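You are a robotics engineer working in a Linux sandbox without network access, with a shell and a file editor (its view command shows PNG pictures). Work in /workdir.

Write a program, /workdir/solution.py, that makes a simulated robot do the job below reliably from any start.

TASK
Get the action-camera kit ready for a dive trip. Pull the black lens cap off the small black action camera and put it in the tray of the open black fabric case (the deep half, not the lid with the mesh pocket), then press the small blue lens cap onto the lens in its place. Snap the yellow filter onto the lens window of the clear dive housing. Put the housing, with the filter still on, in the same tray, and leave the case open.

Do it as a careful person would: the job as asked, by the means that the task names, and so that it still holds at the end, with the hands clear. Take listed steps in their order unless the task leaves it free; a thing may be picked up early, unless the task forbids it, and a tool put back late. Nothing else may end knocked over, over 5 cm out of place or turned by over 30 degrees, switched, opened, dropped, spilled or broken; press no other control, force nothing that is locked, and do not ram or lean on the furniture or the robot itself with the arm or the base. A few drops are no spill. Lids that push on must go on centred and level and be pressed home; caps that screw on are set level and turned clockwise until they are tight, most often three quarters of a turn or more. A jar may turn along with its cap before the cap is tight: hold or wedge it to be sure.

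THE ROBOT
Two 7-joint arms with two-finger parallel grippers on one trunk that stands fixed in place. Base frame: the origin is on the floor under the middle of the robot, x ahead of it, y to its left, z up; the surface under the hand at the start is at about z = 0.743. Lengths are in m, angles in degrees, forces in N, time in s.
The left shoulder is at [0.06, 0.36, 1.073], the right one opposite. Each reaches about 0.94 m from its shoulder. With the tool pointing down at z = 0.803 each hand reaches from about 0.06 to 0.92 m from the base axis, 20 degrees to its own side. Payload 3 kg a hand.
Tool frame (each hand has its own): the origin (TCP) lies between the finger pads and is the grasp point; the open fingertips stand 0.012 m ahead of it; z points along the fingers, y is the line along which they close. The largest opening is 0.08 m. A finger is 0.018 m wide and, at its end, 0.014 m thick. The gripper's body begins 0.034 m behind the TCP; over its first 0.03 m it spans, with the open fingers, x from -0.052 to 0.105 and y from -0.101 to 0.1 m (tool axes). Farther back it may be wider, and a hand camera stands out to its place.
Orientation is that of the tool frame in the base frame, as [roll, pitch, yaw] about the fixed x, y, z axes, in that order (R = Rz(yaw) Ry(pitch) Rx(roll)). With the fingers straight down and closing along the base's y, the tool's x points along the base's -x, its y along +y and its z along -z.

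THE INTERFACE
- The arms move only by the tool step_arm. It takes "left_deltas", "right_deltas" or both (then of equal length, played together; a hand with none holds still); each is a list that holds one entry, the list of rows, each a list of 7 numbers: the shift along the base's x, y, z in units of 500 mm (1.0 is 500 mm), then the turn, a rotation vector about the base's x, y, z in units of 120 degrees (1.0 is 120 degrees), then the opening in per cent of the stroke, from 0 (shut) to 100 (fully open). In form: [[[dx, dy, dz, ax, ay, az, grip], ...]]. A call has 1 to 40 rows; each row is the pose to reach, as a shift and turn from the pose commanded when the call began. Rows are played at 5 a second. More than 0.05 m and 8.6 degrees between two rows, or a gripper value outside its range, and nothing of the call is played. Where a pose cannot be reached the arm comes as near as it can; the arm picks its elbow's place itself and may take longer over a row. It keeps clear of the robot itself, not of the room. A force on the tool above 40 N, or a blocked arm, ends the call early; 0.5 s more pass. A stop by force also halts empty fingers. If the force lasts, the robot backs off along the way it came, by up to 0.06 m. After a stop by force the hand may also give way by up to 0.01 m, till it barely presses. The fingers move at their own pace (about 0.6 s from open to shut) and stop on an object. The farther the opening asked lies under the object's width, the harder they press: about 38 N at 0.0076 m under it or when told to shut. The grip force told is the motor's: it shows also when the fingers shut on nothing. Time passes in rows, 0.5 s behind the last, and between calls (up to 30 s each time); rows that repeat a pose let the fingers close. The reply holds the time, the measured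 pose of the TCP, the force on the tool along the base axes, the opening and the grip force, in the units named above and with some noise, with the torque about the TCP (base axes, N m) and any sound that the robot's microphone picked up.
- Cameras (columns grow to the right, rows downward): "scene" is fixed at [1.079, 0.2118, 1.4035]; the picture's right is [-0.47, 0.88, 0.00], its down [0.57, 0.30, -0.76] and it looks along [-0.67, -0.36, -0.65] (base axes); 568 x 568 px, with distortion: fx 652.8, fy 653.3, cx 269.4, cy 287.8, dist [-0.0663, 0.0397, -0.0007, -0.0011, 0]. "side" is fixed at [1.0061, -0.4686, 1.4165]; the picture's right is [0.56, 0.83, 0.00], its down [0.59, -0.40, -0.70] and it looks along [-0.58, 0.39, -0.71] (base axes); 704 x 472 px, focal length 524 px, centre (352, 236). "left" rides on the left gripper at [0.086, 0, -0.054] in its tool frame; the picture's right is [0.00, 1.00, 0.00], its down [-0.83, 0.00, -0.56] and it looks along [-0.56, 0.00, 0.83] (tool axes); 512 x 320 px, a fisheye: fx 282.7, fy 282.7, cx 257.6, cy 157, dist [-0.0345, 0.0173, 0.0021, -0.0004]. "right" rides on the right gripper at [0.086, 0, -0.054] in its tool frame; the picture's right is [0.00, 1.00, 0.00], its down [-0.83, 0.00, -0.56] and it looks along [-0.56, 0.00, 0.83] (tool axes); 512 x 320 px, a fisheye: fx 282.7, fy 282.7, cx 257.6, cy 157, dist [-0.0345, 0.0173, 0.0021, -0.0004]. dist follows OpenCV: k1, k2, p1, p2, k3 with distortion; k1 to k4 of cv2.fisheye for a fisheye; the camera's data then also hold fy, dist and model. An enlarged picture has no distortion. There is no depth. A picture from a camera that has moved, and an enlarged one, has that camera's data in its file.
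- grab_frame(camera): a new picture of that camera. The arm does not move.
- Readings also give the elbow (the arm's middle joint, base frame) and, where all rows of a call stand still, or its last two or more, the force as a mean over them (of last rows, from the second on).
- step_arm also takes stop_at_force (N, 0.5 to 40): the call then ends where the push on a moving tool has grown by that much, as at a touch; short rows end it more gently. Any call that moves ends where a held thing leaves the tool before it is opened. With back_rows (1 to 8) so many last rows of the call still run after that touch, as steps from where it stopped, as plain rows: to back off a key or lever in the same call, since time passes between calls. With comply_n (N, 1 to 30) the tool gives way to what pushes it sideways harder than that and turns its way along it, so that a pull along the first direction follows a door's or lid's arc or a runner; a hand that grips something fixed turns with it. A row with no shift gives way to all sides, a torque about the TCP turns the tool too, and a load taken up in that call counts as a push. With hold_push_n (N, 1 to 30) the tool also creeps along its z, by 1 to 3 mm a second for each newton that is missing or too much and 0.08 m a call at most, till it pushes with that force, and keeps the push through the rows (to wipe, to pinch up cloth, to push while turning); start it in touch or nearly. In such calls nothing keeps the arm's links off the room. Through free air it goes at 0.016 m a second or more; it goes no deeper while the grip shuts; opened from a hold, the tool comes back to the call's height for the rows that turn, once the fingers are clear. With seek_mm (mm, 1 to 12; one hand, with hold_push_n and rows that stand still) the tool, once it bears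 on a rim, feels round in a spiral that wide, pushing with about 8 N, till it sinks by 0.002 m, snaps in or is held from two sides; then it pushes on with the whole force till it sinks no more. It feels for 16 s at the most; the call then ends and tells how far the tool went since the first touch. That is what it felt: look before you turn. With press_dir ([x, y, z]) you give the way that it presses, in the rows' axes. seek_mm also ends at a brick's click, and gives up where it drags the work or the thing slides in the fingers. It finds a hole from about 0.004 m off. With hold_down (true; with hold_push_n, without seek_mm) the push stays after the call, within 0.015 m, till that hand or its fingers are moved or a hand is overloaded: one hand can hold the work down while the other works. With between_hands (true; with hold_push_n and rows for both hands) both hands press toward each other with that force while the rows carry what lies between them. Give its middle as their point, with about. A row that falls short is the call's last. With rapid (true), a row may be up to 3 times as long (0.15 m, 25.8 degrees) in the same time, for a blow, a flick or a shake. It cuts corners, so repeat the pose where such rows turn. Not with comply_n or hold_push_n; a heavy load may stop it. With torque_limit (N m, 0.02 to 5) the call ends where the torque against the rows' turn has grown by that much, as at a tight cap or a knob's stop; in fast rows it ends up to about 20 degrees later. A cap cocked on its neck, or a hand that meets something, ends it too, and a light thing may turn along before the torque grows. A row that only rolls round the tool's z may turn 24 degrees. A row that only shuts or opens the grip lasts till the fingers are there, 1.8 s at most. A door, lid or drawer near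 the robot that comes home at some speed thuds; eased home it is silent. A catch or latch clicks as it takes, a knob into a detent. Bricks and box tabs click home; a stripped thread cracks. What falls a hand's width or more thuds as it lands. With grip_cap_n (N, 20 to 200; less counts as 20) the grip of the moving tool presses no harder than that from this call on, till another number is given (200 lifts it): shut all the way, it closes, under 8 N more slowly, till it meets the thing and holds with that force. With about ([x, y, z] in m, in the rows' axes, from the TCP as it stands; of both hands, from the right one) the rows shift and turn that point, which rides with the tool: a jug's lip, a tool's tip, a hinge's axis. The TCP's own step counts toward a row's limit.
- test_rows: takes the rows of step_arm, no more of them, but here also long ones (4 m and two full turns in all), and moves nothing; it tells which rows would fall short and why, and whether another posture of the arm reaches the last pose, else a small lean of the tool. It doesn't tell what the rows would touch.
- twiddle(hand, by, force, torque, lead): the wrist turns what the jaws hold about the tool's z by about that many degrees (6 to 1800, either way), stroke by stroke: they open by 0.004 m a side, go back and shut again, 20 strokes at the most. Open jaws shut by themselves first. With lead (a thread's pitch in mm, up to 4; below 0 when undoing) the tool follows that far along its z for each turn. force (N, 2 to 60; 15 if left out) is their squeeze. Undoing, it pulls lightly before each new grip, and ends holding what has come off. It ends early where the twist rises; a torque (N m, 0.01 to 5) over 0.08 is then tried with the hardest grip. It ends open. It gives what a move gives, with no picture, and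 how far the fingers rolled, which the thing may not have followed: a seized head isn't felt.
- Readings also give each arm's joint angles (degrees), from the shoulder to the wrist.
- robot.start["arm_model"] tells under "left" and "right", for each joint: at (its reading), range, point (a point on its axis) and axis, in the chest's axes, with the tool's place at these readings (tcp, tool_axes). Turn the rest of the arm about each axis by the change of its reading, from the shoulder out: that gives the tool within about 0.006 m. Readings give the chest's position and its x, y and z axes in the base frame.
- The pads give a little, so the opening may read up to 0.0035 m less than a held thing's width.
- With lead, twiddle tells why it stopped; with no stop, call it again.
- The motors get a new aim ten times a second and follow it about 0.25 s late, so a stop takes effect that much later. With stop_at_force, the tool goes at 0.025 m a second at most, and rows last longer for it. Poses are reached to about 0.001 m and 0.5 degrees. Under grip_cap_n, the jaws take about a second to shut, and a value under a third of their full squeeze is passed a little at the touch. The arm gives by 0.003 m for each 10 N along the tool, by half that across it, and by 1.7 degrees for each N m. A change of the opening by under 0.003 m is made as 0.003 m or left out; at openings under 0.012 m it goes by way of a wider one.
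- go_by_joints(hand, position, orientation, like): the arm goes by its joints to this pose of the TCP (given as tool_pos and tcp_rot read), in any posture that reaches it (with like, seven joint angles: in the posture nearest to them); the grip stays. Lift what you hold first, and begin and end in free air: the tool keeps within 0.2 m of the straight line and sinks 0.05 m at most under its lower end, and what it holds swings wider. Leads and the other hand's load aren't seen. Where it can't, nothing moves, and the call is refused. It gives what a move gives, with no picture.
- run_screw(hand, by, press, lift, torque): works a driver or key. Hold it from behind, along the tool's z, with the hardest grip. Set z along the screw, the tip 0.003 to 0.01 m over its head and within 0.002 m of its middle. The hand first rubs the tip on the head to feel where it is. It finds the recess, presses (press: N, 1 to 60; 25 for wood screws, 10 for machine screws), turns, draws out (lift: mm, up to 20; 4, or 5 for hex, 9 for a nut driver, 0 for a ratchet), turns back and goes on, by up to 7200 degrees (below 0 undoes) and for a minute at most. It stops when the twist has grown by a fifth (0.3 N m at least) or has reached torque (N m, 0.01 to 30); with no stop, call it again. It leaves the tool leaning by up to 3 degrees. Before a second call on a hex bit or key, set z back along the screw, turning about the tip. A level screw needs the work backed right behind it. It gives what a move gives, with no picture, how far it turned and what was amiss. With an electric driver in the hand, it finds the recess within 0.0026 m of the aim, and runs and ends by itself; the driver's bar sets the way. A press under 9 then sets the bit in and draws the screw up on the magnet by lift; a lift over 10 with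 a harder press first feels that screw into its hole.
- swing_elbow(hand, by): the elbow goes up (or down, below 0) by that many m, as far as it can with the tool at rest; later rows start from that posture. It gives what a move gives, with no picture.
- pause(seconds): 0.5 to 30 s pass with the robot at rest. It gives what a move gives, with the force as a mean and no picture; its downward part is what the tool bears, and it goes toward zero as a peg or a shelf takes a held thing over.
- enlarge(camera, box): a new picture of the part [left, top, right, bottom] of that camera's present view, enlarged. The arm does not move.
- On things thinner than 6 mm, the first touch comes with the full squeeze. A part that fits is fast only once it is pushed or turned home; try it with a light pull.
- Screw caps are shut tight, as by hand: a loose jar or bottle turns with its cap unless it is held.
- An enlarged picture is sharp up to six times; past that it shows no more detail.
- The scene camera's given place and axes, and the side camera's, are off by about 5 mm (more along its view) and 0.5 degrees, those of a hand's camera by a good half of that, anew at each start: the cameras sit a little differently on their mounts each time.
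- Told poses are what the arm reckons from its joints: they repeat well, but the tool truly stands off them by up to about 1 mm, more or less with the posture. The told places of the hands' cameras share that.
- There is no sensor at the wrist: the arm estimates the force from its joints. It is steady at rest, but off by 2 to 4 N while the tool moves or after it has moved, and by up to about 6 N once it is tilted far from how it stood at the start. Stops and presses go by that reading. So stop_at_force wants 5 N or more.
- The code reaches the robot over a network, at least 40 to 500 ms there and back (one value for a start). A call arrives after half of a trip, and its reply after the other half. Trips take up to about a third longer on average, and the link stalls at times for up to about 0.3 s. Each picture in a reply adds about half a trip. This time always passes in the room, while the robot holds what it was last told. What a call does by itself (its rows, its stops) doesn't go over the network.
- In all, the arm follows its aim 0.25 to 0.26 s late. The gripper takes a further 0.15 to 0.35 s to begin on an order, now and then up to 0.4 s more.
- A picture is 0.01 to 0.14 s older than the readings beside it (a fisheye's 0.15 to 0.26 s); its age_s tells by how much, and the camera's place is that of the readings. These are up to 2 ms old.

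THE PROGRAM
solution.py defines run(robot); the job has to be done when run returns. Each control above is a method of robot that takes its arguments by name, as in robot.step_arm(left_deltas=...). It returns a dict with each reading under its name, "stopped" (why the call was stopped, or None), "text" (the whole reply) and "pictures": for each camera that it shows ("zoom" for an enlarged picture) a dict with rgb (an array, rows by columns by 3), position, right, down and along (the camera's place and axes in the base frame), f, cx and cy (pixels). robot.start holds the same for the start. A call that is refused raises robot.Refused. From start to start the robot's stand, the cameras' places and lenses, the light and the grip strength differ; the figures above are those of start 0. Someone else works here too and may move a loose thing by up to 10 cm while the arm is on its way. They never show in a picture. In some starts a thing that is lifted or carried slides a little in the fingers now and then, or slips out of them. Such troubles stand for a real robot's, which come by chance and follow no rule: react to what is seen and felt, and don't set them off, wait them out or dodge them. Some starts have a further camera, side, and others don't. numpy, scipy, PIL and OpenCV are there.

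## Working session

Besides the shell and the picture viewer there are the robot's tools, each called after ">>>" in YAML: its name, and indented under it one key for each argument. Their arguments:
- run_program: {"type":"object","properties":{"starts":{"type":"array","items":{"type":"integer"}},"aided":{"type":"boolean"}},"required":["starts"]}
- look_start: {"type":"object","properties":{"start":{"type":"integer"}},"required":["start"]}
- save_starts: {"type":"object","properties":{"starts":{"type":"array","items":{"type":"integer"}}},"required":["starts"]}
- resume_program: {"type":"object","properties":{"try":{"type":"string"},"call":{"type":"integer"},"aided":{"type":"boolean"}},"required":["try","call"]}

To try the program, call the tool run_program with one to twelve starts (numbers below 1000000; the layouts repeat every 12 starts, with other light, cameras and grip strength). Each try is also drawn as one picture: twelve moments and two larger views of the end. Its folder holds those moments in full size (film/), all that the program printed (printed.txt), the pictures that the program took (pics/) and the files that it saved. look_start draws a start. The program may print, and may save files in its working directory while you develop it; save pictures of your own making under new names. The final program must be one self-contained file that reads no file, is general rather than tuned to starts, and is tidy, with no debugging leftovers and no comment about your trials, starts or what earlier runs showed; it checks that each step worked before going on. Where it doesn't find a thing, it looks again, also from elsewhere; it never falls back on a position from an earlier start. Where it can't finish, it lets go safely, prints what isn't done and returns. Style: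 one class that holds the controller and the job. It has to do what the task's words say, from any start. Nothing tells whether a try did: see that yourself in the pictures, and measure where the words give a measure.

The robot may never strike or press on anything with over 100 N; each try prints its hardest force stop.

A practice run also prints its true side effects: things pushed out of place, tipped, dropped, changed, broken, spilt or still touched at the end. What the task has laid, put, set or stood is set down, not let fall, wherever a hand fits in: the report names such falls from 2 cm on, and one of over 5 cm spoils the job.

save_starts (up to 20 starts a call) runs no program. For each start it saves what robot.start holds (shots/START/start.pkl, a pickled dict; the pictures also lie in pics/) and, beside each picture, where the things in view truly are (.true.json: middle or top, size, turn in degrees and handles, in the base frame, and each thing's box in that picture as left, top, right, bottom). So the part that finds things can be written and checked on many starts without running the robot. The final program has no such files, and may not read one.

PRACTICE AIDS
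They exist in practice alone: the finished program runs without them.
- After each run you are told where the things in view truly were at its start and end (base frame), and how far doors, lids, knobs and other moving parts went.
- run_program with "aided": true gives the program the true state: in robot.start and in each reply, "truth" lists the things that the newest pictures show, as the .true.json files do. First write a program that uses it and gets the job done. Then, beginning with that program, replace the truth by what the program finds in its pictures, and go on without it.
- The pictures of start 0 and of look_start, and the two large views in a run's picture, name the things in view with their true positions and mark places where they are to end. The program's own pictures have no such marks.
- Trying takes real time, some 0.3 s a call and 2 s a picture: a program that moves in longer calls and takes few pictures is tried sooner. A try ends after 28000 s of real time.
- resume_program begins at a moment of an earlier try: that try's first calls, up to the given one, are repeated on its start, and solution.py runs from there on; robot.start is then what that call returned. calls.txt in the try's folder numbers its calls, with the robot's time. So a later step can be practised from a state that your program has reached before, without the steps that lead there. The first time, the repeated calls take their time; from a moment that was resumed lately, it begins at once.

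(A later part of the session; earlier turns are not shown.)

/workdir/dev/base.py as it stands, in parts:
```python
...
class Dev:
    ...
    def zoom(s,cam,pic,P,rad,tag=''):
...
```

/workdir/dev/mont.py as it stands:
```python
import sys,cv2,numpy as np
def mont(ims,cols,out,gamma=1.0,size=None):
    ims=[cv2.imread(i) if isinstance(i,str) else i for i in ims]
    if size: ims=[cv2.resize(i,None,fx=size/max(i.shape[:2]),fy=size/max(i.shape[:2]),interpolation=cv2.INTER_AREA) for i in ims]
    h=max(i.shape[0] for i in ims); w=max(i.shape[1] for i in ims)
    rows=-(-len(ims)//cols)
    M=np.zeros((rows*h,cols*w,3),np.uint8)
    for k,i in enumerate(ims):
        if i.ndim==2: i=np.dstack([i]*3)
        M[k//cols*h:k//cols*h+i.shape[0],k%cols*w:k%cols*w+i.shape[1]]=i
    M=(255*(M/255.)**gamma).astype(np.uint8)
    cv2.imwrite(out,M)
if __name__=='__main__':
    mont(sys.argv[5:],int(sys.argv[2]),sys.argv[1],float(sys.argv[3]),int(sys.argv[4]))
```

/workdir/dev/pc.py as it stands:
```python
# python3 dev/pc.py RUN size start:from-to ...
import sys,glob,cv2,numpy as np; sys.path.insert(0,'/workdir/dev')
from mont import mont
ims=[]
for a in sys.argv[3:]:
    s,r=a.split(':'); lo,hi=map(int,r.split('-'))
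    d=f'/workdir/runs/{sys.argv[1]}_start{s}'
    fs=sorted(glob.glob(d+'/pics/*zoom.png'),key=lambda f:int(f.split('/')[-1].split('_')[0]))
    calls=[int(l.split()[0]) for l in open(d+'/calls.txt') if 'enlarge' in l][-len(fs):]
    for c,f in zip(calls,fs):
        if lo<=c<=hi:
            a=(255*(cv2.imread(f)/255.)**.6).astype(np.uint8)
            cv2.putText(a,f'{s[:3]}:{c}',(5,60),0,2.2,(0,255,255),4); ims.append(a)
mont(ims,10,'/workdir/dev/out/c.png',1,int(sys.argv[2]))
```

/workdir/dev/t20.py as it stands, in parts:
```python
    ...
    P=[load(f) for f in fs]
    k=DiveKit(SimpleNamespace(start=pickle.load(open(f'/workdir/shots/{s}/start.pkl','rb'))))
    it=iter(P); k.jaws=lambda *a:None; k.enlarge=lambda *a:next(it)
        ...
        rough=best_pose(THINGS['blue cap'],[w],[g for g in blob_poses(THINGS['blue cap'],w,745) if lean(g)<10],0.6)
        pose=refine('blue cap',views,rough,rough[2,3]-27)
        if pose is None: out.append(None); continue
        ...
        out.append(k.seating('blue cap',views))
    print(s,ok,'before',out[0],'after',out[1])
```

View /workdir/dev/out/a.png

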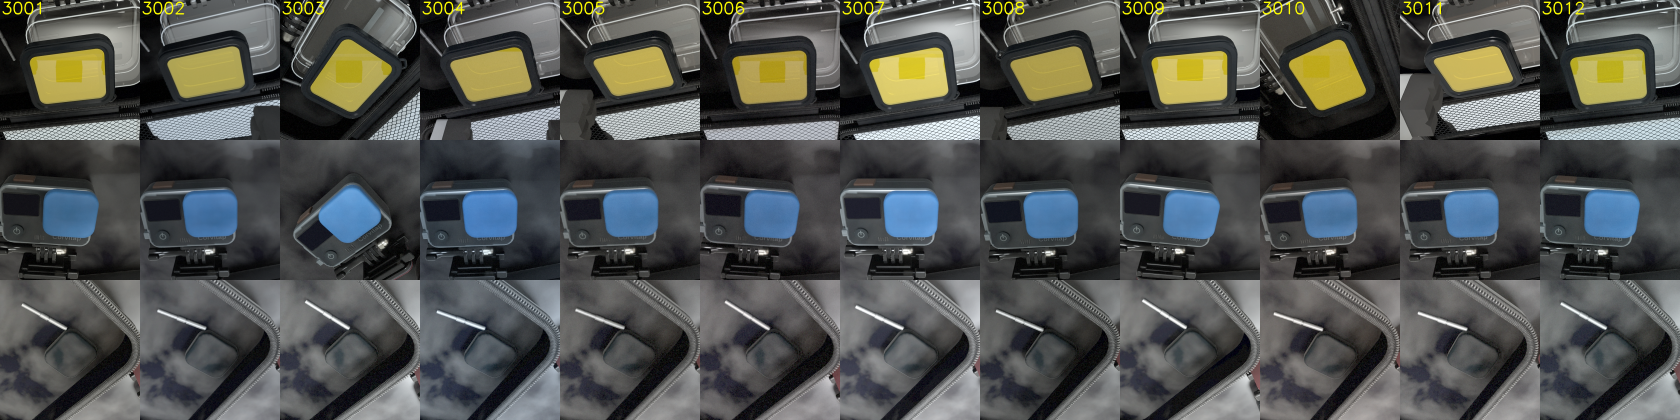

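```bash
cd /workdir; for s in 3003 3008 3010; do echo $s $(grep pause runs/049_start$s/calls.txt | cut -d' ' -f1); done; python3 - <<'EOF'
import sys,glob,cv2,numpy as np; sys.path.insert(0,'dev')
from mont import mont
ims=[]
for s,lo,hi in ((3003,14,54),(3008,14,54),(3010,24,44)):
    d=f'runs/049_start{s}'
    fs=sorted(glob.glob(d+'/pics/*zoom.png'),key=lambda f:int(f.split('/')[-1].split('_')[0]))
    calls=[int(l.split()[0]) for l in open(d+'/calls.txt') if 'enlarge' in l]
    for c,f in list(zip(calls,fs))[lo:hi]:
        a=(255*(cv2.imread(f)/255.)**.6).astype(np.uint8); cv2.putText(a,f'{s%100}:{c}',(5,90),0,3.2,(0,255,255),7); ims.append(a)
mont(ims,20,'dev/out/c.png',1,90)
EOF
```

```text
3003 86 87 113 114
3008 178
3010 240
```

View /workdir/dev/out/c.png

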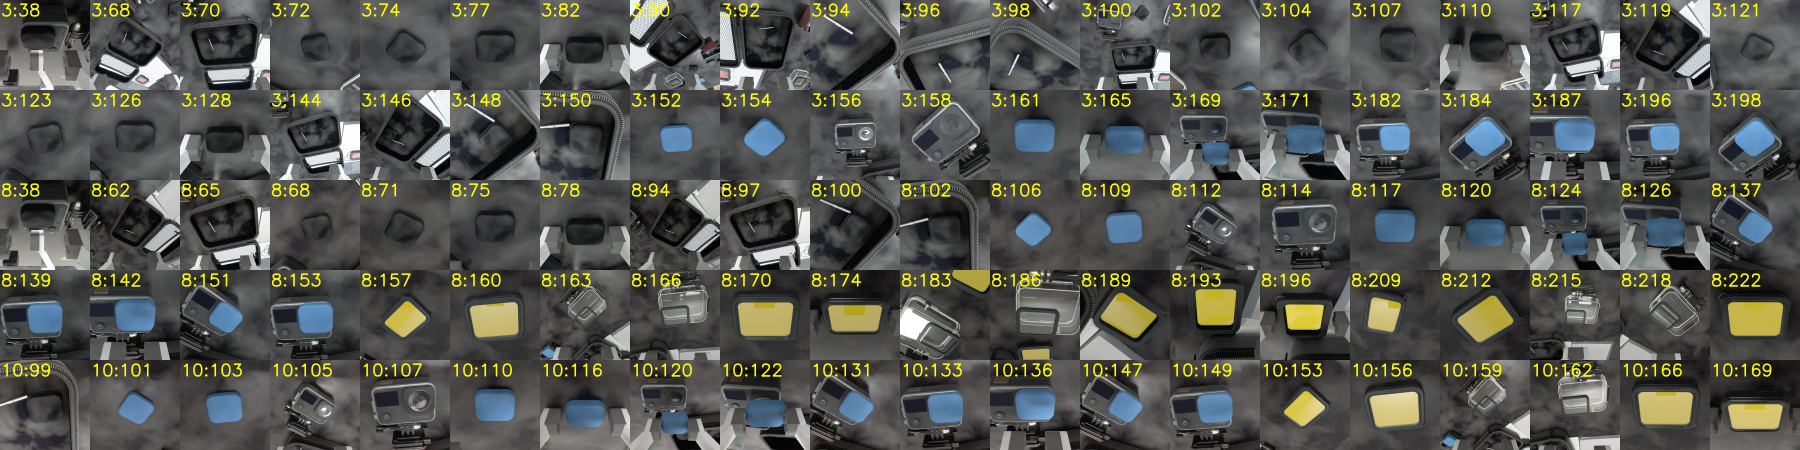

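```bash
cd /workdir; python3 dev/pc.py 049 110 3010:228-262; sed -e "s#shots/{s}/#shots/0/#" -e "s/print(s,ok,'before',out\[0\],'after',out\[1\])/print(s,[None if o is None else round(float(o[2]),1) for o in out],end='; ')/" dev/t20.py > dev/t30.py; OMP_NUM_THREADS=1 timeout 550 python3 dev/t30.py 049; echo; cmp solution.py dev/out/final_v6.py && cmp solution.py runs/049_start3001/solution.py && echo same; grep -n -E "open\(|pickle|import os|print\(" solution.py
```

```text
same
1363:                print(f'Not done: {"; ".join(list(steps)[index:])} ({trouble}).')
1369:                print(f'Not done: draw the {hand} hand clear ({error}).')Traceback (most recent call last):
  File "/workdir/dev/t30.py", line 21, in <module>
    k.at={'blue cap':pose}; k.table=pose[2,3]-27; k.snapped=set()
                                    ~~~~^^^^^
TypeError: tuple indices must be integers or slices, not tuple
```

View /workdir/dev/out/c.png

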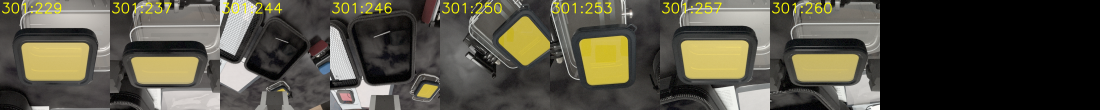

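```bash
cd /workdir; sed -i "s/rough\[2,3\]-27)$/rough[2,3]-27)[0]/" dev/t30.py; OMP_NUM_THREADS=1 timeout 560 python3 dev/t30.py 049; echo; cmp solution.py runs/049_start3012/solution.py && echo same
```

```text
3001 [2.4, 1.2]; 3002 [2.3, 1.1]; 3003 [2.3, 1.2]; 3004 [2.3, 1.1]; 3005 [2.3, 1.2]; 3006 [2.3, 1.1]; 3007 [2.3, 1.1]; 3008 [2.3, 1.1]; 3009 [2.7, 1.3]; 3010 [2.3, 1.1]; 3011 [2.4, 1.2]; 3012 [2.3, 1.1]; 
same
```

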